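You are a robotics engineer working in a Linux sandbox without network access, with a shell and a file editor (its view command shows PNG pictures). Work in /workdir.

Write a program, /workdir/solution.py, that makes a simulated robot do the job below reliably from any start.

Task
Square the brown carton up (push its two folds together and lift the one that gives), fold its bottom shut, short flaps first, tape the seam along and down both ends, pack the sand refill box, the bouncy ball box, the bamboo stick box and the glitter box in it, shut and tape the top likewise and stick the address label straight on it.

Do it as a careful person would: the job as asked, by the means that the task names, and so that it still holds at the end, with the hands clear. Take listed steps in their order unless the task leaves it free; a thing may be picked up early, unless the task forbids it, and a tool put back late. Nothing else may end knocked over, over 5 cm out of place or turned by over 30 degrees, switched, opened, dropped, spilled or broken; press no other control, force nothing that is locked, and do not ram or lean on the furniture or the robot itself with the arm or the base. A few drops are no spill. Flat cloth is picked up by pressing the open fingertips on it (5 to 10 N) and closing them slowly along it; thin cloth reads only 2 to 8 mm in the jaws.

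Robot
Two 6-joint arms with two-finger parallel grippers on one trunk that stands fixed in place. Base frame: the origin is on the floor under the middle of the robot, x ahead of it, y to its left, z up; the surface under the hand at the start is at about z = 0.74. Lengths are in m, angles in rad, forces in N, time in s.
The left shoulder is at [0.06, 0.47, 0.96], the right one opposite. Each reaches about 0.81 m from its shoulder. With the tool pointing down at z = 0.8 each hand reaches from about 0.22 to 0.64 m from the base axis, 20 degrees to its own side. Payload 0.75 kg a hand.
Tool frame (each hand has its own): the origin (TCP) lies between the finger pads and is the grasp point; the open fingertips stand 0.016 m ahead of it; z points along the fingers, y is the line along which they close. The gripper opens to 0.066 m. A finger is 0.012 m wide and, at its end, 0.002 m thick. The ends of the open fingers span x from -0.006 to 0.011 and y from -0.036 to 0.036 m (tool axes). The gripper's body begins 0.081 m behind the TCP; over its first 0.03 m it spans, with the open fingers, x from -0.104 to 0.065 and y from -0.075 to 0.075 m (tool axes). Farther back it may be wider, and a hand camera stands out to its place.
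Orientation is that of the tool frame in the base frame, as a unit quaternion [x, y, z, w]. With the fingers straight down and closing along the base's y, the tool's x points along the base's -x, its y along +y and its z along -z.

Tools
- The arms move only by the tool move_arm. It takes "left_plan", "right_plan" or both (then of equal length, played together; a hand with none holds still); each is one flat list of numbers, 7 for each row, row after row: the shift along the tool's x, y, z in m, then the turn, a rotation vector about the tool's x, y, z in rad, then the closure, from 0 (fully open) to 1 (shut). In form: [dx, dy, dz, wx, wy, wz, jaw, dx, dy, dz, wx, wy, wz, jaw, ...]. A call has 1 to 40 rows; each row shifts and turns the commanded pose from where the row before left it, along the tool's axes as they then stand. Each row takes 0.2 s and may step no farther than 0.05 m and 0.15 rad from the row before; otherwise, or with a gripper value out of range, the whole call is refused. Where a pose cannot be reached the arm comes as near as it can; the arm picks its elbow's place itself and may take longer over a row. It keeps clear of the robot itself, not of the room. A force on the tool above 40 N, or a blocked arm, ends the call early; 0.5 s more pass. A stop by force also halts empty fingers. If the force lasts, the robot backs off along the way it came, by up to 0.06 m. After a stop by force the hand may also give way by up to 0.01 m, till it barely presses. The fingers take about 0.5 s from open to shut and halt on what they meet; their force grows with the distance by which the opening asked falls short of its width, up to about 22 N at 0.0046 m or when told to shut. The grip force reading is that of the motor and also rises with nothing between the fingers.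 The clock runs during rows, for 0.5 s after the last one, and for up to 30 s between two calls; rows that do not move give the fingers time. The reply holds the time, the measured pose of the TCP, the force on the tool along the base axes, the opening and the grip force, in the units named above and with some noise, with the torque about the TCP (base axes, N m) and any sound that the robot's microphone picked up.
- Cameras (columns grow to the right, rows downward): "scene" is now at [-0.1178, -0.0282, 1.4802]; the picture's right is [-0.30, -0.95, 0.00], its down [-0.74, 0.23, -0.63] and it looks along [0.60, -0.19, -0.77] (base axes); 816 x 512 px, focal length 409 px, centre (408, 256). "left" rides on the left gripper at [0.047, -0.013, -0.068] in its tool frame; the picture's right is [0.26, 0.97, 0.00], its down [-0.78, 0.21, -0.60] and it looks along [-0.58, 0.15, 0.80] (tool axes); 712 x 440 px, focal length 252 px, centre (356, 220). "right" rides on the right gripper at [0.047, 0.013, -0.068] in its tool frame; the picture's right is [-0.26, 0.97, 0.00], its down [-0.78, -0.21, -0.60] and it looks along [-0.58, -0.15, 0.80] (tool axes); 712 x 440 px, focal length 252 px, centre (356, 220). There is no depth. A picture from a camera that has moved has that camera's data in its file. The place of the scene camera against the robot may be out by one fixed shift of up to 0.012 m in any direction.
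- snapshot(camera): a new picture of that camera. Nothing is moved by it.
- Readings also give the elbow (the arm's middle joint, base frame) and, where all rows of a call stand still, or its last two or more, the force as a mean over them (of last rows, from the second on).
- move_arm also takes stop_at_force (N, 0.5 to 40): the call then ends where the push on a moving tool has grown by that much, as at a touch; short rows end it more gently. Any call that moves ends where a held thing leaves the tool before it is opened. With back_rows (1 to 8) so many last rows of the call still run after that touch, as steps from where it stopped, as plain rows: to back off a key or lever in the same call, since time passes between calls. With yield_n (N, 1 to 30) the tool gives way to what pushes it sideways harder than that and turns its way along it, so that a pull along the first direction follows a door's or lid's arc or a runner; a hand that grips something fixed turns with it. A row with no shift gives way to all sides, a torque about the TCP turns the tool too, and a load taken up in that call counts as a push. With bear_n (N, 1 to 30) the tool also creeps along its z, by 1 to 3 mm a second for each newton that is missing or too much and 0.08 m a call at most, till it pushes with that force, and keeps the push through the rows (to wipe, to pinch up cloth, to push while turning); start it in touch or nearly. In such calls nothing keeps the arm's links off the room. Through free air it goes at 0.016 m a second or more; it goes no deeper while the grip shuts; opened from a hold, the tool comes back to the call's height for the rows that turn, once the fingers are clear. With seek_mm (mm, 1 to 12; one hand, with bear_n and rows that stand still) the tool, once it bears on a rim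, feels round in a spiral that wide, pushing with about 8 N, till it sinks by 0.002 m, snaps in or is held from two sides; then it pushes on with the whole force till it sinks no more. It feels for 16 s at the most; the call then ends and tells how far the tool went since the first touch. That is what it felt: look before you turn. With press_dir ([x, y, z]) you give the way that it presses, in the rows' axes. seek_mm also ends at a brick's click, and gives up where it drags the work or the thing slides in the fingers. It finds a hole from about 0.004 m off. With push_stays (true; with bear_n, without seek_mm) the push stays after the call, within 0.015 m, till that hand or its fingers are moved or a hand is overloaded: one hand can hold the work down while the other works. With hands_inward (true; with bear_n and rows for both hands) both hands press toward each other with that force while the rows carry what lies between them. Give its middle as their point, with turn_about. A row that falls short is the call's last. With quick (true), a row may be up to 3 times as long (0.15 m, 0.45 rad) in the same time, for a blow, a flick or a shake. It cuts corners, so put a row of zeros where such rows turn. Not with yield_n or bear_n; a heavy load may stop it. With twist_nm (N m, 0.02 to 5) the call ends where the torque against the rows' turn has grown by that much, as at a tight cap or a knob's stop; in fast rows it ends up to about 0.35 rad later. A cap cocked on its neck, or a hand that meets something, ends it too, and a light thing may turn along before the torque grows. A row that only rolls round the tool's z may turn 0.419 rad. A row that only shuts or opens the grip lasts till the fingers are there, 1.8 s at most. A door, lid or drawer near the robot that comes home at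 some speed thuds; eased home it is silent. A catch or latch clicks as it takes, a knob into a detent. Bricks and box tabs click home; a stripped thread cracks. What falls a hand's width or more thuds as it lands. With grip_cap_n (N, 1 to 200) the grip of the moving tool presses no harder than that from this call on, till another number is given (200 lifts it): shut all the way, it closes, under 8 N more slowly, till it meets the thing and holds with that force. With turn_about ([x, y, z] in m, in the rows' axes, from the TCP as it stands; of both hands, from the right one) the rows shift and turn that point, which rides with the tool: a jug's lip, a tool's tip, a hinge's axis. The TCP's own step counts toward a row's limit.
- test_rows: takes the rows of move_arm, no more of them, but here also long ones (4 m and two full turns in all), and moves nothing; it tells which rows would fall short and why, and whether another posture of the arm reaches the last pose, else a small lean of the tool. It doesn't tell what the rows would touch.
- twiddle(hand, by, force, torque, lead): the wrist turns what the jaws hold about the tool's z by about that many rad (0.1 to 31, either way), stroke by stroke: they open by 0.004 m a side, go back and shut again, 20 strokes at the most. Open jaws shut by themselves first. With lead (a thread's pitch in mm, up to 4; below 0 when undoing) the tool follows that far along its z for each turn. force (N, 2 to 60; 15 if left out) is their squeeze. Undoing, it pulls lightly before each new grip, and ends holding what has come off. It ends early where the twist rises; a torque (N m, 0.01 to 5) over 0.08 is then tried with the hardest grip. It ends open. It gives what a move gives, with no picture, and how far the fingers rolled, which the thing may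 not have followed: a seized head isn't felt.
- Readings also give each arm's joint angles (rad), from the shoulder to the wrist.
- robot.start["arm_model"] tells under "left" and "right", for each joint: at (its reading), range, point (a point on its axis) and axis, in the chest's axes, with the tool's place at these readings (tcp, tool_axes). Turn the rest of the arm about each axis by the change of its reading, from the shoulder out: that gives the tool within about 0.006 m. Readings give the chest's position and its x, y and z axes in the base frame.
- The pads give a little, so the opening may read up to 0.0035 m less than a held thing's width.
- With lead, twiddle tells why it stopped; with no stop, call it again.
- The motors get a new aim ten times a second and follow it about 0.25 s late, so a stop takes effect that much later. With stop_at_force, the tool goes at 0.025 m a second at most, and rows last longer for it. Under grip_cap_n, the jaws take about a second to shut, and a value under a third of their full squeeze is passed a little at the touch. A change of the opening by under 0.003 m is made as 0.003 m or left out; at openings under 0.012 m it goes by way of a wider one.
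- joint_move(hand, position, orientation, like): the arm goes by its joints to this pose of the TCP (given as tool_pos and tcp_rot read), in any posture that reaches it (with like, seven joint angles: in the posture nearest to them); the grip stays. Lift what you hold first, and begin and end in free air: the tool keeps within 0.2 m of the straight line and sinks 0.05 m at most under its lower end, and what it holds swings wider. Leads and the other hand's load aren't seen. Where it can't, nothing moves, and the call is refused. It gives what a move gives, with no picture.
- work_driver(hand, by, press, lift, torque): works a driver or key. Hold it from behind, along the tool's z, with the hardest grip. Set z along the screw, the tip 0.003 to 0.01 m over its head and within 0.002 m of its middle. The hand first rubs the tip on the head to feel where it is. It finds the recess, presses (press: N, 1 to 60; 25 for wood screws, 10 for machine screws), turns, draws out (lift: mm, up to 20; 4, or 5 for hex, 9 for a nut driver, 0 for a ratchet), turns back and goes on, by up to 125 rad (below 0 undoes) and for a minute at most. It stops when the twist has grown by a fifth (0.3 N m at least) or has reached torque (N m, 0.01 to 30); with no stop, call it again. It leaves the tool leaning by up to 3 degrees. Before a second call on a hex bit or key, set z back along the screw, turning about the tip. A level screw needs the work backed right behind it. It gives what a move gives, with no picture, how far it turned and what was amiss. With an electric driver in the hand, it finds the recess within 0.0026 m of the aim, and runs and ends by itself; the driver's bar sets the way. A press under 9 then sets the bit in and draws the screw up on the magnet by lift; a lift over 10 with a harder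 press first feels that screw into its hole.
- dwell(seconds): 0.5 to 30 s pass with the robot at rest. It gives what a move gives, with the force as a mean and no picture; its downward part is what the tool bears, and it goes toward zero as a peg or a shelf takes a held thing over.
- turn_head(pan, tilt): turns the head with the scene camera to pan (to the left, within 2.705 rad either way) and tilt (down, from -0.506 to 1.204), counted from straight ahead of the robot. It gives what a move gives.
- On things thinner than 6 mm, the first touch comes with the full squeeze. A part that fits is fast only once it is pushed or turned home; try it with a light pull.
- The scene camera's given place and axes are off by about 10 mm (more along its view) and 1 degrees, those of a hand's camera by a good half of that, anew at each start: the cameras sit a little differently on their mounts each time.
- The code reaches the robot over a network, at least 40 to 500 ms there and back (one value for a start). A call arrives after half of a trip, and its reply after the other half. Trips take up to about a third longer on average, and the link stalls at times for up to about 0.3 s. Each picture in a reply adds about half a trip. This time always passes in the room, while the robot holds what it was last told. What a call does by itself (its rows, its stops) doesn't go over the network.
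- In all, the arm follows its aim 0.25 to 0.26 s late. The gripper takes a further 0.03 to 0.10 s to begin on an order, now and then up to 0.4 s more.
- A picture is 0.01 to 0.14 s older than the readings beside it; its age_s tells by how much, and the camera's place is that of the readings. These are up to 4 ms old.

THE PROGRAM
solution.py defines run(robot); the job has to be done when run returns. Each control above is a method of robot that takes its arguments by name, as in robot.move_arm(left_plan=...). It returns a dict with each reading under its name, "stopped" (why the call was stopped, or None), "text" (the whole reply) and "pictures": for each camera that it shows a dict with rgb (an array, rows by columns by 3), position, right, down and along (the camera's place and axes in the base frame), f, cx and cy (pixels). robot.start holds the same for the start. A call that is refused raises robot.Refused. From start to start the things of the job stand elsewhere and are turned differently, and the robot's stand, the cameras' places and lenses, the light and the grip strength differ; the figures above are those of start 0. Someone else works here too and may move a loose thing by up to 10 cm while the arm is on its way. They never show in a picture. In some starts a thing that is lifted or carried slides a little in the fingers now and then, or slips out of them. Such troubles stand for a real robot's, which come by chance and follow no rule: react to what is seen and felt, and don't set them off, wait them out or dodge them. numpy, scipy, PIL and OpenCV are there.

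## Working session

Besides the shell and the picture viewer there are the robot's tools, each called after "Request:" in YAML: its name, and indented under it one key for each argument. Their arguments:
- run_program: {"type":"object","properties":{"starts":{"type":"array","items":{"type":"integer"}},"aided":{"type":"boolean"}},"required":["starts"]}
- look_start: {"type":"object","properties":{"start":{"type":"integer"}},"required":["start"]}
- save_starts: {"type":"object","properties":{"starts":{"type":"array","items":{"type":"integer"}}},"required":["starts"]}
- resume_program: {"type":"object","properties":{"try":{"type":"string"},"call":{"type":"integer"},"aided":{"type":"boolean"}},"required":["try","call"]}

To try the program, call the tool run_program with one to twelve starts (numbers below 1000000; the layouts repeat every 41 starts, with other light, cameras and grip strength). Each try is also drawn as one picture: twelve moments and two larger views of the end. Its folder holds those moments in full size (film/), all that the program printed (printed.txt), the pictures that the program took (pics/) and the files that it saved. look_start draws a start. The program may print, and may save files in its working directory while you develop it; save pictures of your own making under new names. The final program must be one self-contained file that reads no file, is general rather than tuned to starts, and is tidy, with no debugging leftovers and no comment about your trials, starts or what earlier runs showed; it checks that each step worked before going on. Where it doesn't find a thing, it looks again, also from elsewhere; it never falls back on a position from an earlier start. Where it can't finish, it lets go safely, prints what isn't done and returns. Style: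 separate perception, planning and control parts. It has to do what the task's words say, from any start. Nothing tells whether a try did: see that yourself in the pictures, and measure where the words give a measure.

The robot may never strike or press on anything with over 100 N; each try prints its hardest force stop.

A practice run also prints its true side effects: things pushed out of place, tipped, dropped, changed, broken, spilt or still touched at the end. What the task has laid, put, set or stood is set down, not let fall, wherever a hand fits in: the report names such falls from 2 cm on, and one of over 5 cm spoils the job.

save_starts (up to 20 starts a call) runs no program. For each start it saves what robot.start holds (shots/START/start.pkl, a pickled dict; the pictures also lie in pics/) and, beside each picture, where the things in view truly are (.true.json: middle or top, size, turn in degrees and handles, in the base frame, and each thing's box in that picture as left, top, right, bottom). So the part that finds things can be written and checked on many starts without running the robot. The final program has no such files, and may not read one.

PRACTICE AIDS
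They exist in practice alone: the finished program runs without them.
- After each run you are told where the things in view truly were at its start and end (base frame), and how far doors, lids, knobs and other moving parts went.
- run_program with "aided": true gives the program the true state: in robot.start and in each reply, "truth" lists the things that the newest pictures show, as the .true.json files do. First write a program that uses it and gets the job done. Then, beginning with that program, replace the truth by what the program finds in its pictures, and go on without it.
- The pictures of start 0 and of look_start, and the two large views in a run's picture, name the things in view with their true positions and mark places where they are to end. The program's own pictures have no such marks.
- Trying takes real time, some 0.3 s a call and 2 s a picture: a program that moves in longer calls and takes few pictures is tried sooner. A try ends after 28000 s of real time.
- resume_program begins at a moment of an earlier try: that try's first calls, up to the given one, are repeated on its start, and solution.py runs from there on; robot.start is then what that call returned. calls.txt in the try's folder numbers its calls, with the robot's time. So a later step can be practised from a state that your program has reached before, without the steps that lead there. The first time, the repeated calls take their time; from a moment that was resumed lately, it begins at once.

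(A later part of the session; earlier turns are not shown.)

```bash
cd /workdir; sed -n 308,358p src/job.py; cat src/ctl.py
```

```text
        rig.go(left=left.run[0], right=right.run[0], shift=0.006)
        rig.go(left=left.run[1:], right=right.run[1:], shift=0.03, angle=0.14, persist=True)
        rig.go(left=left.after[0], right=right.after[0], shift=0.008)
        rig.go(left=left.after[1], right=right.after[1])

    def place_for(self, merit_of, preferred, height, spans=(0.012, 0.02, 4), enough=0.6):
        merit, place = best_place(partial(merit_of, self.room), places_round(preferred, height, spans), enough)
        if merit <= 0:
            raise Trouble("there is no place at which the hands can work on the carton")
        return place

    def set_for(self, merit_of, preferred, least=0.25, **search):
        """Slide the standing carton to a better place, unless the hands can work well where it is."""
        for wanted in (least, 0.1, 0):
            frame = self.room.carton.frame
            if merit_of(self.room, frame) > wanted:
                return
            place = self.place_for(merit_of, preferred, frame[2, 3], **search)
            if not near(frame, place, 0.005, 0.025):
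                self.carry(partial(sliding, place=place, height=0.02))
                self.room.carton.frame = place
                self.eyes.carton()

    def stand_up(self):
        place = self.place_for(shutting_merit, SHUTTING_PLACE, ON_FLAPS)
        if self.room.carton.lies():
            self.carry(partial(standing_up, place=place))
            lying, self.room.carton = self.room.carton, Carton(place)
            if self.eyes.carton(others=[lying]).lies():
                raise Trouble("the carton does not stand")
        for _ in range(3):
            off = np.pi / 2 - self.room.carton.skew
            if abs(off) < rad(6):
                return
            self.carry(partial(shearing, place=place, beyond=np.sign(off) * rad(25) + 0.8 * off, rows=25))
            self.room.carton = Carton(place)
            self.eyes.carton()

    def turn_over(self):
        if self.room.carton.frame[2, 3] < ON_BOTTOM + 0.03:
            return
        place = self.place_for(packing_merit, PACKING_PLACE, ON_BOTTOM, (0.012, 0.02, 6), 0.5)
        self.carry(partial(turning_over, place=place))
        before, self.room.carton = self.room.carton, Carton(place, flaps=[[0] * 4, [90] * 4])
        if self.eyes.carton(others=[before]).frame[2, 3] > ON_BOTTOM + 0.03:
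            raise Trouble("the carton does not turn over")

    # the flaps

    def spread_flaps(self):
        """Bend the long flaps outward, so that the hand fits between them."""


# ----------------------------------------------------------------- control

ROW_SHIFT, ROW_TURN, ROWS_PER_CALL = 0.048, 0.145, 40


def read_pose(reading, hand):
    return pose(reading[hand + "_tool_pos"], Rotation.from_quat(reading[hand + "_tcp_rot"]).as_matrix())


class Arm:
    """One arm: its calibration, and the lead that its commands need to make up for joint friction."""

    def __init__(self, hand, reading):
        self.hand = hand
        self.offset = np.zeros(6)
        self.command = read_pose(reading, hand)
        self.aim = joints_of(reading, hand)
        self.side = np.zeros(6)
        self.bias = np.zeros(6)
        self.load = None
        self.jaw = 0.0 if reading[hand + "_opening"] > 0.06 else 1.0

    def lag(self, q, side):
        """Reading minus command of each joint when it has last moved to the given side."""
        T, elbow, wrist, _ = chain(self.hand, q)
        out = rot_z(q[0])[:, 0]
        moment = 9.81 * out @ (0.775 * elbow + 1.125 * wrist + 0.07 * T[:3, 2] - 1.9 * SHOULDER[self.hand])
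        rising = vec(-3.5, -18 + 1.2 * moment, -10, -1, 0, -4)
        falling = vec(2.5, 4.3 * moment - 1, 4.5, 7, 9, 3.5)
        return 0.0005 * ((1 + side) * rising + (1 - side) * falling) + self.bias

    def lead(self, q):
        """The pose to command so that the joints truly come to q."""
        self.side = np.clip(self.side + (q - self.aim) / 0.002, -1, 1)
        self.aim = q
        return forward(self.hand, q - self.offset - self.lag(q, self.side))


class Rig:
    """Both arms, moved by true poses in the base frame."""

    def __init__(self, robot):
        self.robot = robot
        self.reading = robot.start if "left_tool_pos" in robot.start else robot.dwell(seconds=0.5)
        self.arms = {h: Arm(h, self.reading) for h in HANDS}
        self.sounds = ""

    def joints(self, hand):
        return joints_of(self.reading, hand) + self.arms[hand].offset

    def pose(self, hand):
        """Where the tool truly is."""
        q = joints_of(self.reading, hand)
        return read_pose(self.reading, hand) @ inv(forward(hand, q)) @ forward(hand, self.joints(hand))

    def aim(self, hand):
        """Where the tool was last sent."""
        return forward(hand, self.arms[hand].aim)

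    def force(self, hand):
        return np.array(self.reading[hand + "_force"])

    def opening(self, hand):
        return self.reading[hand + "_opening"]

    def listen(self):
        """What was heard since this was last asked."""
        heard, self.sounds = self.sounds, ""
        return heard

    def wait(self, seconds):
        self.reading = self.robot.dwell(seconds=seconds)

    def set_offset(self, hand, offset):
        arm = self.arms[hand]
        arm.aim, arm.offset = arm.aim + offset - arm.offset, np.array(offset)

    def solve(self, hand, poses):
        """Joint angles along a run of poses."""
        q, out = self.arms[hand].aim, []
        for T in poses:
            q = inverse(hand, T, q, margin=0.0)
            if q is None:
                raise Trouble(f"the {hand} hand cannot reach {np.round(T[:3, 3], 2)}")
            out.append(q)
        return out

    def sweep(self, hand, *goals):
        """Joint angles along straight lines in joint space through the goals."""
        q, out = self.arms[hand].aim, []
        for goal in goals:
            if np.abs(goal - q).max() < 1e-4 and out:
                continue
            fine = [forward(hand, q + (goal - q) * s) for s in np.linspace(0, 1, 13)]
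            widest = np.max([gap(A, B) for A, B in zip(fine, fine[1:])], axis=0) * 12
            n = int(np.ceil(max(widest[0] / 0.042, widest[1] / 0.135, np.abs(goal - q).max() / 0.2, 1)))
            out += [q + (goal - q) * (i + 1) / n for i in range(n)]
            q = goal
        return out

    def play(self, left=None, right=None, persist=False):
        """Run joint paths, both together. Returns why the run was stopped, or None.

        A run goes on where bare fingers have only slid off something; with `persist` also after a stop by force.
        """
        paths = {h: list(p) for h, p in zip(HANDS, (left, right)) if p is not None}
        n = max(map(len, paths.values()))
        last, rows = {h: self.arms[h].command for h in paths}, []
        for i in range(n):
            goal = {h: self.arms[h].lead(p[min(i, len(p) - 1)]) for h, p in paths.items()}
            parts = max(len(steps(last[h], goal[h], ROW_SHIFT, ROW_TURN)) for h in paths)
            rows += [{h: blend(last[h], goal[h], (k + 1) / parts) for h in paths} for k in range(parts)]
            last = goal
        for _ in range(3):
            stopped, rows = self._run(rows)
            bare = stopped and "left the tool" in stopped and all(self.arms[h].load is None for h in paths)
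            if not (bare or persist and stopped and "force" in stopped):
                break
            parts = max(len(steps(self.arms[h].command, rows[0][h], 0.012, 0.06)) for h in paths)
            rows = [{h: blend(self.arms[h].command, rows[0][h], (k + 1) / parts) for h in paths} for k in range(parts)] + rows[1:]
        if not stopped:
            for hand, path in paths.items():
                self.arms[hand].aim = path[-1]
        return stopped

    def _run(self, rows):
        """Why the rows were stopped, if they were, and those that are left."""
        for i in range(0, len(rows), ROWS_PER_CALL):
            stopped = self._call(rows[i:i + ROWS_PER_CALL])
            if stopped:
                row = re.search(r"row (\d+)", stopped)
                return stopped, rows[min(i + (int(row[1]) - 1 if row else 0), len(rows) - 1):]
        return None, []

    def _call(self, rows):
        plans, moved = {}, list(rows[0])
        for hand in moved:
            arm, plan = self.arms[hand], []
            for row in rows:
                step = inv(arm.command) @ row[hand]
                plan += [*step[:3, 3], *turn_of(step[:3, :3]), arm.jaw]
                arm.command = row[hand]
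            plans[hand + "_plan"] = [float(v) for v in plan]
        self.reading = self.robot.move_arm(**plans)
        self.sounds += "".join(line for line in self.reading["text"].splitlines() if "heard" in line)
        stopped = self.reading["stopped"]
        behind = np.max([gap(read_pose(self.reading, h), self.arms[h].command) for h in moved], axis=0)
        if not stopped and (behind[0] > 0.07 or behind[1] > 0.25):
            stopped = "the arm fell short"
        if stopped:
            self._recover(moved)
        return stopped

    def _recover(self, moved):
        """A stop leaves the commands of both arms unknown: send the moved hands to where they are, and the other to its aim."""
        aims = {hand: self.joints(hand) if hand in moved else self.arms[hand].aim for hand in HANDS}
        for hand, arm in self.arms.items():
            arm.command, arm.aim, arm.side = read_pose(self.reading, hand), self.joints(hand), np.zeros(6)
            with suppress(Trouble):
                self.jump(hand, aims[hand])

    def go(self, left=None, right=None, shift=0.03, angle=0.12, persist=False):
        """Move in straight lines to a pose, or through a list of poses; both hands keep in step."""
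        runs = {h: [self.aim(h)] + (T if isinstance(T, list) else [T]) for h, T in zip(HANDS, (left, right)) if T is not None}
        poses = {h: [] for h in runs}
        for i in range(1, min(map(len, runs.values()))):
            n = max(len(steps(run[i - 1], run[i], shift, angle)) for run in runs.values())
            for h, run in runs.items():
                poses[h] += [blend(run[i - 1], run[i], (k + 1) / n) for k in range(n)]
        return self.play(**{h: self.solve(h, run) for h, run in poses.items()}, persist=persist)

    def travel(self, blocks, left=None, right=None):
        """Take the arms to the given joint angles by ways that keep clear of the obstacles and of each other."""
        now, failure = {h: self.arms[h].aim for h in HANDS}, None
        goals = {h: q for h, q in zip(HANDS, (left, right)) if q is not None and np.abs(q - now[h]).max() > 1e-3}
        for order in (list(goals), list(goals)[::-1]):
            stand, ways = dict(now), {}
            try:
                for hand in order:
                    other = HANDS[hand == "left"]
                    ways[hand] = free_way(hand, now[hand], goals[hand], blocks,
                                          arm_balls(other, stand[other], self.arms[other].load), self.arms[hand].load)
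                    stand[hand] = goals[hand]
                break
            except Trouble as why:
                ways, failure = None, why
        if ways is None:
            raise failure
        if len(ways) == 2 and all(now[h][4] * goals[h][4] > 0 for h in HANDS):
            paths = {h: self.sweep(h, *ways[h][1:]) for h in HANDS}
            together = [[arm_balls(h, paths[h][min(i, len(paths[h]) - 1)], self.arms[h].load) for h in HANDS]
                        for i in range(max(map(len, paths.values())))]
            if min(separation(*pair) for pair in together) > min(0.03, separation(*together[-1]) - 0.005):
                return self._unhindered(self.play(**paths))
        for hand, corners in ways.items():
            if corners[0][4] * corners[-1][4] < 0:
                self._unhindered(self.play(**{hand: self.sweep(hand, *corners[1:3])}))
                self.jump(hand, corners[3])
                corners = corners[3:]
            self._unhindered(self.play(**{hand: self.sweep(hand, *corners[1:])}))

    @staticmethod
    def _unhindered(stopped):
        if stopped:
            raise Trouble("an arm was stopped on its way")

    def begin(self, blocks, work_blocks, options, goals):
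        """Choose each hand's best option (key, poses), travel to its first pose and return the keys.

        `goals` holds joint angles for a hand that has no options.
        """
        keys, goals = {}, dict(goals)
        for hand, own in options.items():
            merit, keys[hand], goals[hand] = choose(hand, own, work_blocks, self.arms[hand].aim)
            if merit <= -0.25:
                raise Trouble(f"the {hand} hand cannot work at {np.round(own[0][1][-1][:3, 3], 2)}")
        self.travel(blocks, **goals)
        return keys

    def press(self, hand, poses, point, force):
        """Follow a close run of poses while a point of the tool pushes with a force, or with one for each pose."""
        forces = np.broadcast_to(force, (len(poses), 3))
        return self.play(**{hand: [pushing(hand, q, point, f) for q, f in zip(self.solve(hand, poses), forces)]})

    def jump(self, hand, q):
        """Let the robot take the arm by its joints to q, also into another posture."""
        arm = self.arms[hand]
        before, T = (arm.aim, arm.side), arm.lead(q)
        like = np.insert((q - arm.offset) * JOINT_SIGN[hand], 2, 0.0)
        try:
            self.reading = self.robot.joint_move(hand=hand, position=T[:3, 3].tolist(), like=like.tolist(),
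                                                 orientation=Rotation.from_matrix(T[:3, :3]).as_quat().tolist())
        except self.robot.Refused as why:
            arm.aim, arm.side = before
            raise Trouble(f"the {hand} arm cannot change its posture: {why}")
        arm.command = read_pose(self.reading, hand) if self.reading["stopped"] else T

    def settle(self, *hands, within=0.0015, tries=2):
        """In free air, bring the hands onto their aims and learn what the joints lag."""
        for _ in range(tries):
            paths = {}
            for hand in hands:
                arm, q = self.arms[hand], self.joints(hand)
                if np.dot(gap(self.pose(hand), self.aim(hand)), (1, 0.05)) > within:
                    miss = arm.aim - q
                    arm.bias = np.clip(arm.bias - 0.7 * miss * (np.abs(arm.side) > 0.9), -0.012, 0.012)
                    arm.side = np.where(np.abs(miss) > 0.0015, np.sign(miss), arm.side)
                    paths[hand] = [arm.aim]
            if not paths:
                return
            self.play(**paths)

    def grip(self, left=None, right=None):
        """Set the fingers' opening in m and wait for them."""
        paths = {}
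        for hand, width in zip(HANDS, (left, right)):
            if width is not None:
                self.set_jaw(hand, width)
                paths[hand] = [self.arms[hand].aim] * 2
        return self.play(**paths)

    def set_jaw(self, hand, width):
        """Set the fingers' opening in m for the next move."""
        self.arms[hand].jaw = float(np.clip(1 - width / JAW_SPAN, 0, 1))
```

```bash
cd /workdir; cat src/ways.py
```

```text
# ------------------------------------------------ planning: poses of the hands

PARKING = [level(x, y, STAND, 0) for x, y in product((-0.017, 0.081), (-0.055, 0.035))]
STACKS = [(SAND, 1), (BALL, -1), (BAMBOO, 1), (GLITTER, -1)]
WALL = LONG + BOARD
OVER_BENT, ASTRIDE = 133, 0.03
SQUEEZING_PLACE, SHUTTING_PLACE = level(0.385, -0.08, TABLE, 0), level(0.375, -0.115, TABLE, rad(126))
PACKING_PLACE, LABELLING_PLACE = level(0.38, -0.085, TABLE, rad(105)), level(0.37, -0.16, TABLE, rad(125))
TAPING_PLACE = level(0.37, -0.125, TABLE, rad(128))
EDGE_ENDS = [np.arange(8) ^ bit for bit in (1, 2, 4)]


def aside(q):
    """A posture out of the way and out of the picture, with the wrist much as it is at q."""
    return vec(0, -0.45, 2.15, q[3], np.sign(q[4]) * np.clip(abs(q[4]), 0.5, 1.3), q[5])


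def at(p, R, point=(0, 0, TIP)):
    """The tool pose that puts a point of the tool, by default between the fingertips, at p."""
    return pose(np.asarray(p, float) - R @ point, R)


def leaning(toward, tilt, camera):
    """Axes of a tool that points down but for a lean, with its camera facing a given way."""
    z = -EZ * np.cos(rad(tilt)) - unit(toward) * np.sin(rad(tilt))
    return axes(z, cross(z, camera))


def lifted(T, by):
    return shifted(T, by * EZ)


def backed(T, by):
    return T @ pose((0, 0, -by))


def best_merit(hand, poses, blocks):
    return max((merit for merit, _ in rate(hand, poses, blocks)), default=-1.0)


def survey_postures(hand, middle, blocks, q, count=6):
    """Postures, as unlike as can be, from which the hand's camera looks at its side of the things."""
    found, target = [], vec(middle[0], max(middle[1] + 0.07, 0) if hand == "left" else middle[1] - 0.03, TABLE)
    for azimuth, tilt, roll in product(rad(np.arange(0, 360, 45)), (12, 35, 52), rad(np.arange(0, 360, 40))):
        T = at(target, leaning(rot_z(azimuth) @ EX, tilt, rot_z(roll) @ EX), (-0.06, 0, 0.19))
        found += [p for p in postures(hand, T) if p[4] * q[4] > 0 and ease(p) > 0.7 and np.abs(p[[3, 5]]).max() < 2
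                  and distances(arm_balls(hand, p), blocks).min() > 0.04]
    chosen, way = [], [q]
    for _ in range(min(count, len(found))):
        chosen.append(max(found, key=lambda p: min(np.linalg.norm((p - c) * (2, 2, 2, 1, 1.5, 0.6)) for c in chosen or [q])))
    while chosen:
        way.append(chosen.pop(int(np.argmin([np.abs(c - way[-1]).max() for c in chosen]))))
    return way[1:]


def balls_in_hand(held, balls):
    return np.column_stack([apply(inv(held), balls[:, :3]), balls[:, 3]])


def box_balls(box):
    return np.array([[x * box.size[0] / 4, 0, 0, 0.022] for x in (-1, 1)])


def box_grips(box, leans, rolls=(0,)):
    """Grips across a box's width: the tool's pose on the lying box, and on the box once the pads have aligned it."""
    spot = vec(0, 0, box.size[2] / 2 - 0.018)
    for roll, lean, half in product(rolls, leans, (0, np.pi)):
        R = leaning(EX, lean, EX)
        yield at(spot, rot_z(half) @ rot_x(rad(roll)) @ R), at(spot, R)


def plan_transfer(box, hands, grips, spots, pick_blocks, place_blocks):
    """The best way to take a box to one of the spots, as (merit, hand, grip, held, spot)."""
    best, best_worth = None, -np.inf
    for i, ((grip, held), hand) in enumerate(product(grips, hands)):
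        if 1 - 0.02 * i <= best_worth:
            break
        taken = box.frame @ grip
        merit = best_merit(hand, [lifted(taken, 0.07), taken], pick_blocks)
        for spot in spots:
            if merit - 0.02 * i > best_worth:
                put = lifted(spot, box.size[2] / 2) @ held
                both = min(merit, best_merit(hand, [lifted(put, 0.08), put], place_blocks))
                if both - 0.02 * i > best_worth:
                    best, best_worth = (both, hand, grip, held, spot), both - 0.02 * i
    return best


def nudge_runs(box, shift):
    """Options for pressing shut fingers on a box and sliding it."""
    top = apply(box.frame, (0, 0, box.size[2] / 2))
    for tilt, azimuth, camera in product((30, 50, 10), rad((180, 135, 225)), (1, -1)):
        toward = rot_z(azimuth) @ EX
        first = at(top, leaning(toward, tilt, -camera * toward))
        yield [first] + steps(first, shifted(first, shift), 0.01), [backed(first, 0.04), first, shifted(first, shift)]


def nudge_merit(room, name, grips, spots, shift):
    """How well a box can be slid by `shift` and then be taken."""
    box = room.boxes[name]
    way = [Box(shifted(box.frame, s * shift), box.size) for s in np.linspace(0.25, 1, 6)]
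    outline = np.vstack([(b.corners() + b.corners()[k] * s) / (1 + s) for b in way for k in EDGE_ENDS for s in (0, 1)])
    merit = min(clearance(outline, room.blocks(name, "table")) / 0.005, room.inside_table(way[-1].corners()) / 0.01)
    if merit > 0:
        merit = min(merit, plan_transfer(way[-1], HANDS, grips, spots, room.blocks(name, "table"), room.blocks(name))[0])
    return merit


def flat_outline(ground):
    s = np.linspace(-1, 1, 15)[:, None]
    rim = np.vstack([sign * e + s * f for sign in (1, -1) for e, f in ((EX, EY), (EY, EX))])
    return apply(ground, rim * (HIGH + FLAP, LONG + WIDE + BOARD, 0) + (0, -WIDE, 0.005))


def drag_runs(way):
    """Options for pressing open fingers on the flat carton and sliding it along a close run of places."""
    for tilt, toward, yaw in product((0, 25), (1, -1), (0, np.pi, np.pi / 2, -np.pi / 2)):
        if tilt or toward > 0:
            press = at((0, -0.09, 2 * BOARD), rot_z(yaw) @ leaning(toward * EX, tilt, EX))
            run = [ground @ press for ground in way]
            yield run, [lifted(run[0], 0.05), *run[::3], run[-1], lifted(run[-1], 0.05)]


def poke(ground, hand, y, z, tilt=17):
    """Open fingertips against a fold of the lying carton."""
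    out = SIDE[hand] * EY
    if hand == "left":
        return ground @ at((0, y + 0.0115, z), leaning(out, tilt, out), (0.006, 0, TIP))
    return ground @ at((0, y, z), leaning(out, tilt, out), (-0.006, 0, TIP))


def bend(ground, skew, out=0.0):
    """The right hand at the upper right fold of the lying carton, opened by `skew` degrees."""
    s = rad(skew)
    return poke(ground, "right", -WALL - 2 * WIDE * np.cos(s) - out, 2 * WIDE * np.sin(s) - 0.0105)


def squeeze_runs(ground):
    left, right = partial(poke, ground, "left"), partial(poke, ground, "right")
    return ([left(0.113, 0.06), left(0.111, -0.01), left(0.09, -0.012), left(0.1, -0.005, 40), left(0.13, 0.03, 35)],
            [right(-0.26, 0.06), right(-0.256, 0.005), right(-0.21, 0.005), bend(ground, 40), bend(ground, 80)])


def straddle(ground, flip, skew):
    """The right hand astride the upper right fold: one fingertip on the top wall, the other on the end wall."""
    s, tilt = rad(skew), np.interp(skew, (90, OVER_BENT), (40, 22))
    depth = ASTRIDE * np.sin(rad(tilt)) - BOARD
    lower = vec(0, -WALL - 2 * WIDE * np.cos(s) + depth * min(1 / np.tan(s), np.tan(rad(tilt))), BOARD + 2 * WIDE * np.sin(s) - depth)
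    return ground @ at(lower + ASTRIDE / 2 * rot_x(rad(tilt)) @ EY, leaning(-EY, tilt, flip * EX))


def stop_at_fold(ground, out, z):
    return poke(ground, "left", WALL + out, z, 42)


def bending_options(ground, skew):
    def own(flip):
        return [backed(straddle(ground, flip, skew), 0.04)] + [straddle(ground, flip, s) for s in (skew, 60, 92, OVER_BENT)]

    return {"left": [(None, [stop_at_fold(ground, *spot) for spot in ((0.01, 0.04), (0, 0.003), (0.05, 0.03), (0.13, 0.07))])],
            "right": [(flip, own(flip)) for flip in (1, -1)]}


def carton_room(carton, blocks):
    corners = carton.panels()
    return clearance([corners + s * (corners[:, k] - corners) for s in (0.25, 0.5, 0.75, 1) for k in EDGE_ENDS], blocks)


def squeeze_merit(room, ground):
    """How well the flat carton can be squared up and stood up where it lies."""
    blocks, outline = room.blocks("carton", "table"), flat_outline(ground)
    merit = min(clearance(outline, blocks) / 0.015, 2 + room.inside_table(outline) / 0.03)
    for skew in (35, 65, 92, 110, OVER_BENT):
        if merit > 0:
            merit = min(merit, carton_room(Carton.lying_on(ground, rad(skew)), blocks) / 0.015)
    for hand, run in zip(HANDS, squeeze_runs(ground)):
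        if merit > 0:
            merit = min(merit, best_merit(hand, run, blocks), choose(hand, bending_options(ground, 30)[hand], blocks)[0])
    if merit > 0.25:
        for hand, options in standing_up(Carton.lying_on(ground, np.pi / 2), SHUTTING_PLACE).items():
            merit = min(merit, 0.2 + choose(hand, options, blocks)[0])
    return merit


def best_place(merit_of, places, enough=0.7):
    """The first of the places that is good enough, or else the best."""
    best = (-np.inf, None)
    for place in places:
        best = max(best, (merit_of(place), place), key=lambda k: k[0])
        if best[0] >= enough:
            break
    return best


def places_round(place, z, spans):
    """Level frames at height z round a preferred one, the nearest first."""
    grid = sorted(product((0, 1, -1, 2, -2), repeat=3), key=lambda k: np.dot(k, k))
    return [level(place[0, 3] + i * spans[0], place[1, 3] + j * spans[1], z, yaw_of(place) + rad(k * spans[2])) for i, j, k in grid]


def drag_way(room, start, goal):
    """Places through which the flat carton passes the other things with the most room."""
    blocks = room.blocks("carton", "table")

    def room_along(grounds):
        return min(clearance(flat_outline(ground), blocks) for ground in through(grounds, 0.02, 0.1))

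    ways = [[start, goal]]
    for s, dx, dy in product((0.5, 0.15, 0.85), (0, -0.03, -0.06), (0, 0.04, -0.04, 0.08)):
        ways.append([start, shifted(pose(blend(start, goal, 0.5)[:3, 3], blend(start, goal, s)[:3, :3]), (dx, dy, 0)), goal])
    enough = min(0.01, clearance(flat_outline(start), blocks) - 0.002)
    return best_place(room_along, ways, enough)[1]


class Clamp:
    """One hand's part in carrying the carton between open fingertips on its end walls.

    The way lists (carton, share of the way that is done). `roll` turns the hand about the carton's length, away from
    its +z end, and `leans` tilt it toward that side, from the start to the end.
    """

    SQUEEZE = {"left": 0.005, "right": 0.014}

    def __init__(self, hand, way, height, roll, flip, *leans):
        up = rot_x(rad(roll)) @ EZ

        def hold(carton, share, out):
            b, s = rad(np.interp(share, np.linspace(0, 1, len(leans)), leans)), SIDE[hand]
            wall = carton.frame @ pose((s * LONG, 0, height), rot_z(carton.skew - np.pi / 2))
            R = axes(-s * EX * np.cos(b) - up * np.sin(b), flip * cross(EX, up))
            return wall @ at((s * (BOARD + max(out, 0) + 0.006 * abs(np.sin(b))), 0, 0), R), s * min(out, 0) * carton.frame[:3, 0]

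        self.before = [shifted(*hold(*way[0], out)) for out in (0.032, 0.012)]
        self.run = [shifted(*hold(*stage, -self.SQUEEZE[hand])) for stage in way]
        self.after = [shifted(*hold(*way[-1], out)) for out in (0.012, 0.035)]

    def option(self):
        return self, [self.before[0], *self.run[::2], self.after[1]]


def clamps(way, height, left, right):
    """Each hand's options for a carry; `left` and `right` list (roll, flip, leans)."""
    return {hand: [Clamp(hand, way, height, *kind).option() for kind in kinds] for hand, kinds in zip(HANDS, (left, right))}


def staged(frames, skews):
    """A close run through four frames, each with the share that is done of the way from the second to the third."""
    rise, cross_over, sink = (steps(A, B, 0.02, 0.08) for A, B in zip(frames, frames[1:]))
    way = ([(T, 0) for T in frames[:1] + rise] + [(T, (i + 1) / len(cross_over)) for i, T in enumerate(cross_over)]
           + [(T, 1) for T in sink])
    return [(Carton(T, np.interp(share, (0, 1), skews)), share) for T, share in way]


def standing_up(carton, place):
    frame, goal = carton.frame, level(*place[:2, 3], ON_FLAPS + 0.001, yaw_of(place))
    way = staged([frame, lifted(frame, ON_FLAPS + 0.031 - frame[2, 3]), lifted(goal, 0.03), goal], (carton.skew, np.pi / 2))
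    return clamps(way, 0, [(45, 1, 16), (45, 1, 26)], [(-45, 1, -16, 16), (-45, 1, -28, 16), (-45, 1, -30, 30)])


def turning_over(carton, place):
    depth = 0.033
    first, last = carton.frame @ pose((0, 0, -depth)), level(*place[:2, 3], ON_BOTTOM + depth + 0.002, yaw_of(place))
    way = []
    for s in np.linspace(0, 1, 45):
        share = np.clip((s - 0.15) / 0.7, 0, 1)
        axis = blend(first, last, share)
        axis[2, 3] = np.interp(s, (0, 0.15, 0.4, 0.6, 0.85, 1),
                               (first[2, 3], first[2, 3] + 0.04, 0.905, 0.905, last[2, 3] + 0.04, last[2, 3]))
        way.append((Carton(axis @ pose(R=rot_x(-np.pi * np.clip((s - 0.1) / 0.8, 0, 1))) @ pose((0, 0, depth))), share))
    return clamps(way, -depth, [(0, 1, 34, 6, -28), (0, 1, 34, 30, -38), (0, 1, 46, 14, -32)], [(0, 1, 46, 38, -24), (0, 1, 40, 25, -30)])


LEVEL_CLAMPS = [(0, flip, lean) for lean, flip in product((45, 35, 55), (1, -1))]


def sliding(carton, place, height):
    frame, goal = carton.frame, level(*place[:2, 3], carton.frame[2, 3], yaw_of(place))
    way = staged([frame, lifted(frame, 0.003), lifted(goal, 0.003), goal], (carton.skew, np.pi / 2))
    return clamps(way, height, LEVEL_CLAMPS, LEVEL_CLAMPS)


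def shearing(carton, place, beyond, rows):
    """Skew the standing carton beyond square, keep it so for some rows, and set it square at the place."""
    def at_skew(frame, skew):
        return Carton(lifted(frame, 0.003) @ pose(R=rot_z(-0.6 * (skew - np.pi / 2))), skew)

    bent = at_skew(place, np.pi / 2 + beyond)
    keys = [carton, Carton(lifted(carton.frame, 0.003), carton.skew), bent, at_skew(place, np.pi / 2), Carton(place)]
    way = [carton]
    for a, b in zip(keys, keys[1:]):
        n = max(len(steps(a.frame, b.frame, 0.02, 0.08)), int(np.ceil(abs(b.skew - a.skew) / 0.1)))
        way += [Carton(blend(a.frame, b.frame, s), a.skew + s * (b.skew - a.skew)) for s in np.arange(1, n + 1) / n]
        way += [b] * rows * (b is bent)
    return clamps([(stage, 0) for stage in way], 0, LEVEL_CLAMPS, LEVEL_CLAMPS)


def on_flap(out, half, drop, angle, radius, off):
    """A point beside a flap folded by `angle`: `radius` from its hinge and `off` outside it (rim frame)."""
    f = rad(angle)
    return out * (half - radius * np.sin(f) + off * np.cos(f)) + EZ * (radius * np.cos(f) + off * np.sin(f) - drop)


def push_short(rim, hand, angle):
    out = SIDE[hand] * EX
    radius = np.interp(angle, (0, 50, 90, 110), (0.047, 0.04, 0.034, 0.03))
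    return rim @ at(on_flap(out, LONG, BOARD, angle, radius, 0.0075), leaning(out, 35, -out))


def hold_shorts(rim, yaw, angle):
    """The right hand with one open fingertip on its short flap and the other over the far one."""
    p = on_flap(-EX, LONG, BOARD, angle, 0.06, 0.002) + (0.036 - 0.035 * np.sin(rad(yaw))) * EY
    return rim @ at(p, leaning(EY, 3, rot_z(rad(yaw)) @ -EY), (0, 0.035, TIP))


def press_short(rim, angle, y=-0.04):
    """The left hand, open round the far long flap, with its inner fingertip on its short flap."""
    return rim @ at(on_flap(EX, LONG, BOARD, angle, 0.038, 0.009) + (y - 0.033) * EY, leaning(EX, 65, EX))


def on_far_hinge(rim, angle):
    return rim @ pose((0, -WIDE - BOARD / 2, 0), rot_x(-rad(angle)))


def pinch_far(rim, angle):
    """The left hand on the near end of the far long flap."""
    return on_far_hinge(rim, angle) @ pose((0.078, 0, 0.047), leaning(EX, 68, EX))


def push_near(rim, yaw, angle, x=0.05):
    """The right hand on the outside of the near long flap, by default opposite the left hand's pinch."""
    p = on_flap(EY, WIDE + BOARD / 2, 0, angle, 0.055 - 0.0001 * angle, 0.008) + x * EX
    return rim @ at(p, leaning((-0.8, 1, 0), 36, rot_z(rad(22 if yaw > 0 else -48)) @ -EY))


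def spread_far(rim, angle):
    """The left hand on the upper edge of the far long flap."""
    return on_far_hinge(rim, angle) @ at((0.03, 0, 0.049), leaning(EX, 55, EX))


def spread_near(rim, angle):
    """The right hand's shut fingers on the inside of the near long flap."""
    p = on_flap(EY, WIDE + BOARD / 2, 0, angle, 0.052, -0.005) + (-0.035, 0.00028 * max(0, -angle), 0)
    return rim @ at(p, leaning((-1, -0.7, 0), 38, EX))


def spreading_runs(rim, far_angle=0):
    far, own = partial(spread_far, rim), partial(spread_near, rim)
    return ([backed(far(far_angle), 0.07), far(far_angle), far(-53), backed(far(-25), 0.07)],
            [lifted(own(35), 0.06), own(35), own(-60)])


def hold_longs(rim, z, x=0.048, y=0.0):
    return rim @ at((x, y, z), leaning(EX, 66, EX))


def holding_run(rim):
    """The left hand's open fingertips from above the long flaps down onto them."""
    return [hold_longs(rim, 0.085, 0.06, -0.006), hold_longs(rim, 0.03, 0.055, -0.004), hold_longs(rim, 0.004)]


def hold_beside_seam(rim, z):
    toward = vec(0.5, -1, 0)
    return rim @ at((0.016, -0.054, z), leaning(toward, 52, -toward))


TAPE_FROM, TAPE_DOWN, CLIMB = -0.042, -0.047, -63  # where the strip begins and ends below the rim; the gun's pitch on the first wall
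ON_WALL, ON_TOP = WALL + ROLLER_RADIUS, BOARD / 2 + ROLLER_RADIUS
TAPE_KEYS = [(-0.15, -0.025, CLIMB), (-ON_WALL, TAPE_FROM, CLIMB), (-ON_WALL, 0, CLIMB), (-0.09, ON_TOP, 0), (0.02, ON_TOP, 10),
             (0.095, ON_TOP, 22), (0.128, 0.012, 62), (ON_WALL, TAPE_DOWN, 62), (0.15, TAPE_DOWN, 40), (0.17, 0.08, 30)]


def gun_at(rim, x, z, pitch, y=0.0):
    """The gun's frame with its roller at (x, y, z) over the seam, tipped along the seam by `pitch`."""
    c, s = np.cos(rad(pitch)), np.sin(rad(pitch))
    ahead, side = -EZ * c - EX * s, EZ * s - EX * c
    return rim @ at((x, y, z), np.column_stack([ahead, side, cross(ahead, side)]), ROLLER)


def taping_run(rim, grip):
    return [gun_at(rim, *key) @ grip for key in TAPE_KEYS]


def gun_lifting(gun, yaw, roll, pitch):
    """The gun's frames as it is stood up on its roller, which keeps its weight from twisting it in the fingers."""
    pinch, frames = apply(gun, GUN_PINCH), []
    for s in np.linspace(0, 1, 8):
        T = at(pinch, gun[:3, :3] @ rot_z(rad(yaw)) @ rot_y(s * rad(pitch)) @ rot_x(s * rad(roll)), GUN_PINCH)
        lowest = min(apply(T, middle + (0, 0, TABLE - GUN_Z))[2] - radius * np.hypot(*T[2, :2])
                     for middle, radius in ((ROLLER, ROLLER_RADIUS), (ROLL, ROLL_RADIUS)))
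        frames.append(lifted(T, TABLE - lowest))
    return frames + [lifted(frames[-1], 0.05)]


GUN_LIFTS = [(yaw, *tip) for yaw in (0, 7, -7, 14, -14) for tip in ((50, 28), (35, 45), (-50, 28), (-35, 45))]


def over_gun(grip, by):
    return lifted(backed(grip, 0.35 * by), 0.73 * by)


def gun_options(gun, grip):
    """Options for the run from above the lying gun, onto it, and up with it."""
    def run(kind):
        poses = [frame @ grip for frame in gun_lifting(gun, *kind)]
        return [over_gun(poses[0], 0.045)] + poses

    return [(kind, run(kind)) for kind in GUN_LIFTS]


def standing_merit(room, place, runs):
    """How well the carton stands at a place, and the hands can make the runs (hand, poses) there."""
    blocks, corners = room.blocks("carton", "gun"), apply(place, CORNERS * (WALL, WIDE + BOARD, HIGH))
    merit = min(1.7 + room.inside_table(corners) / 0.03, clearance(corners, room.blocks("carton", "table")) / 0.02)
    for hand, poses in runs:
        if merit > 0:
            merit = min(merit, best_merit(hand, poses, blocks))
    return merit


def folding_merit(room, place):
    rim = lifted(place, HIGH)
    runs = [("left", [press_short(rim, 35), press_short(rim, 106)] + [pinch_far(rim, angle) for angle in (-25, 25, 68)])]
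    return standing_merit(room, place, runs + [(hand, [push_short(rim, hand, a) for a in (-25, 60, 125)]) for hand in HANDS])


def taping_merit(room, place):
    rim = lifted(place, HIGH)
    return standing_merit(room, place, [("left", [hold_beside_seam(rim, 0)]), ("left", holding_run(rim)),
                                        ("right", taping_run(rim, GUN_GRIP))])


def shutting_merit(room, place):
    merit = folding_merit(room, place)
    return merit if merit <= 0 else min(merit, 0.3 + taping_merit(room, place))


def spreading_merit(room, place):
    return standing_merit(room, place, list(zip(HANDS, spreading_runs(lifted(place, HIGH)))))


def packing_merit(room, place):
    merit = spreading_merit(room, place)
    if merit > 0:
        for hand, options in turning_over(room.carton, place).items():
            merit = min(merit, choose(hand, options, room.blocks("carton"))[0])
    return merit


def pinching(yaw, pitch, flip):
    """Axes of a tool that points along x, but for its yaw and its pitch, with one finger over the other."""
    return rot_z(rad(yaw)) @ axes((np.cos(rad(pitch)), 0, -np.sin(rad(pitch))), flip * EZ)


def peeling_run(feeder, yaw, pitch, flip):
    """From before the label's overhanging end, onto it, and away with it."""
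    keys = ((-0.035, 0.012), (-0.015, 0), (0.013, 0), (-0.02, 0.015), (-0.07, 0.05), (-0.09, 0.11))
    return [feeder @ at((x - LABEL_HALF[0], 0, z), pinching(yaw, pitch, flip)) for x, z in keys]


def laying_run(rim, yaw, flip):
    """The hand that lays the label along the seam, its free end first."""
    keys = ((0.03, 0.12, 15), (0.03, 0.07, 15), (0.042, 0.04, 22), (0.05, 0.02, 30), (0.053, 0.009, 35))
    return [rim @ at((x, 0, z), pinching(180 + yaw, pitch, flip)) for x, z, pitch in keys]


LABEL_PINCHES = list(product((0, -20, 20, -40, -55), (25, 32), (1, -1)))


def peeling_options(room, rim):
    blocks = room.blocks("carton")
    return [(kind, peeling_run(room.feeder, *kind)) for kind in LABEL_PINCHES
            if best_merit("left", laying_run(rim, kind[0], kind[2]), blocks) > 0.25]


def labelling_merit(room, place):
    merit = standing_merit(room, place, [("right", [dab(lifted(place, HIGH), x, 0) for x in (-0.09, 0.06)])])
    if merit > 0:
        blocks = np.vstack([room.blocks("carton", "feeder"), [Carton(place, flaps=np.full((2, 4), 90)).block()]])
        merit = min(merit, choose("left", peeling_options(room, lifted(place, HIGH)), blocks)[0])
    return merit


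def dab(rim, x, z):
    return rim @ at((x, 0, z), leaning(-EX, 25, EX))
```

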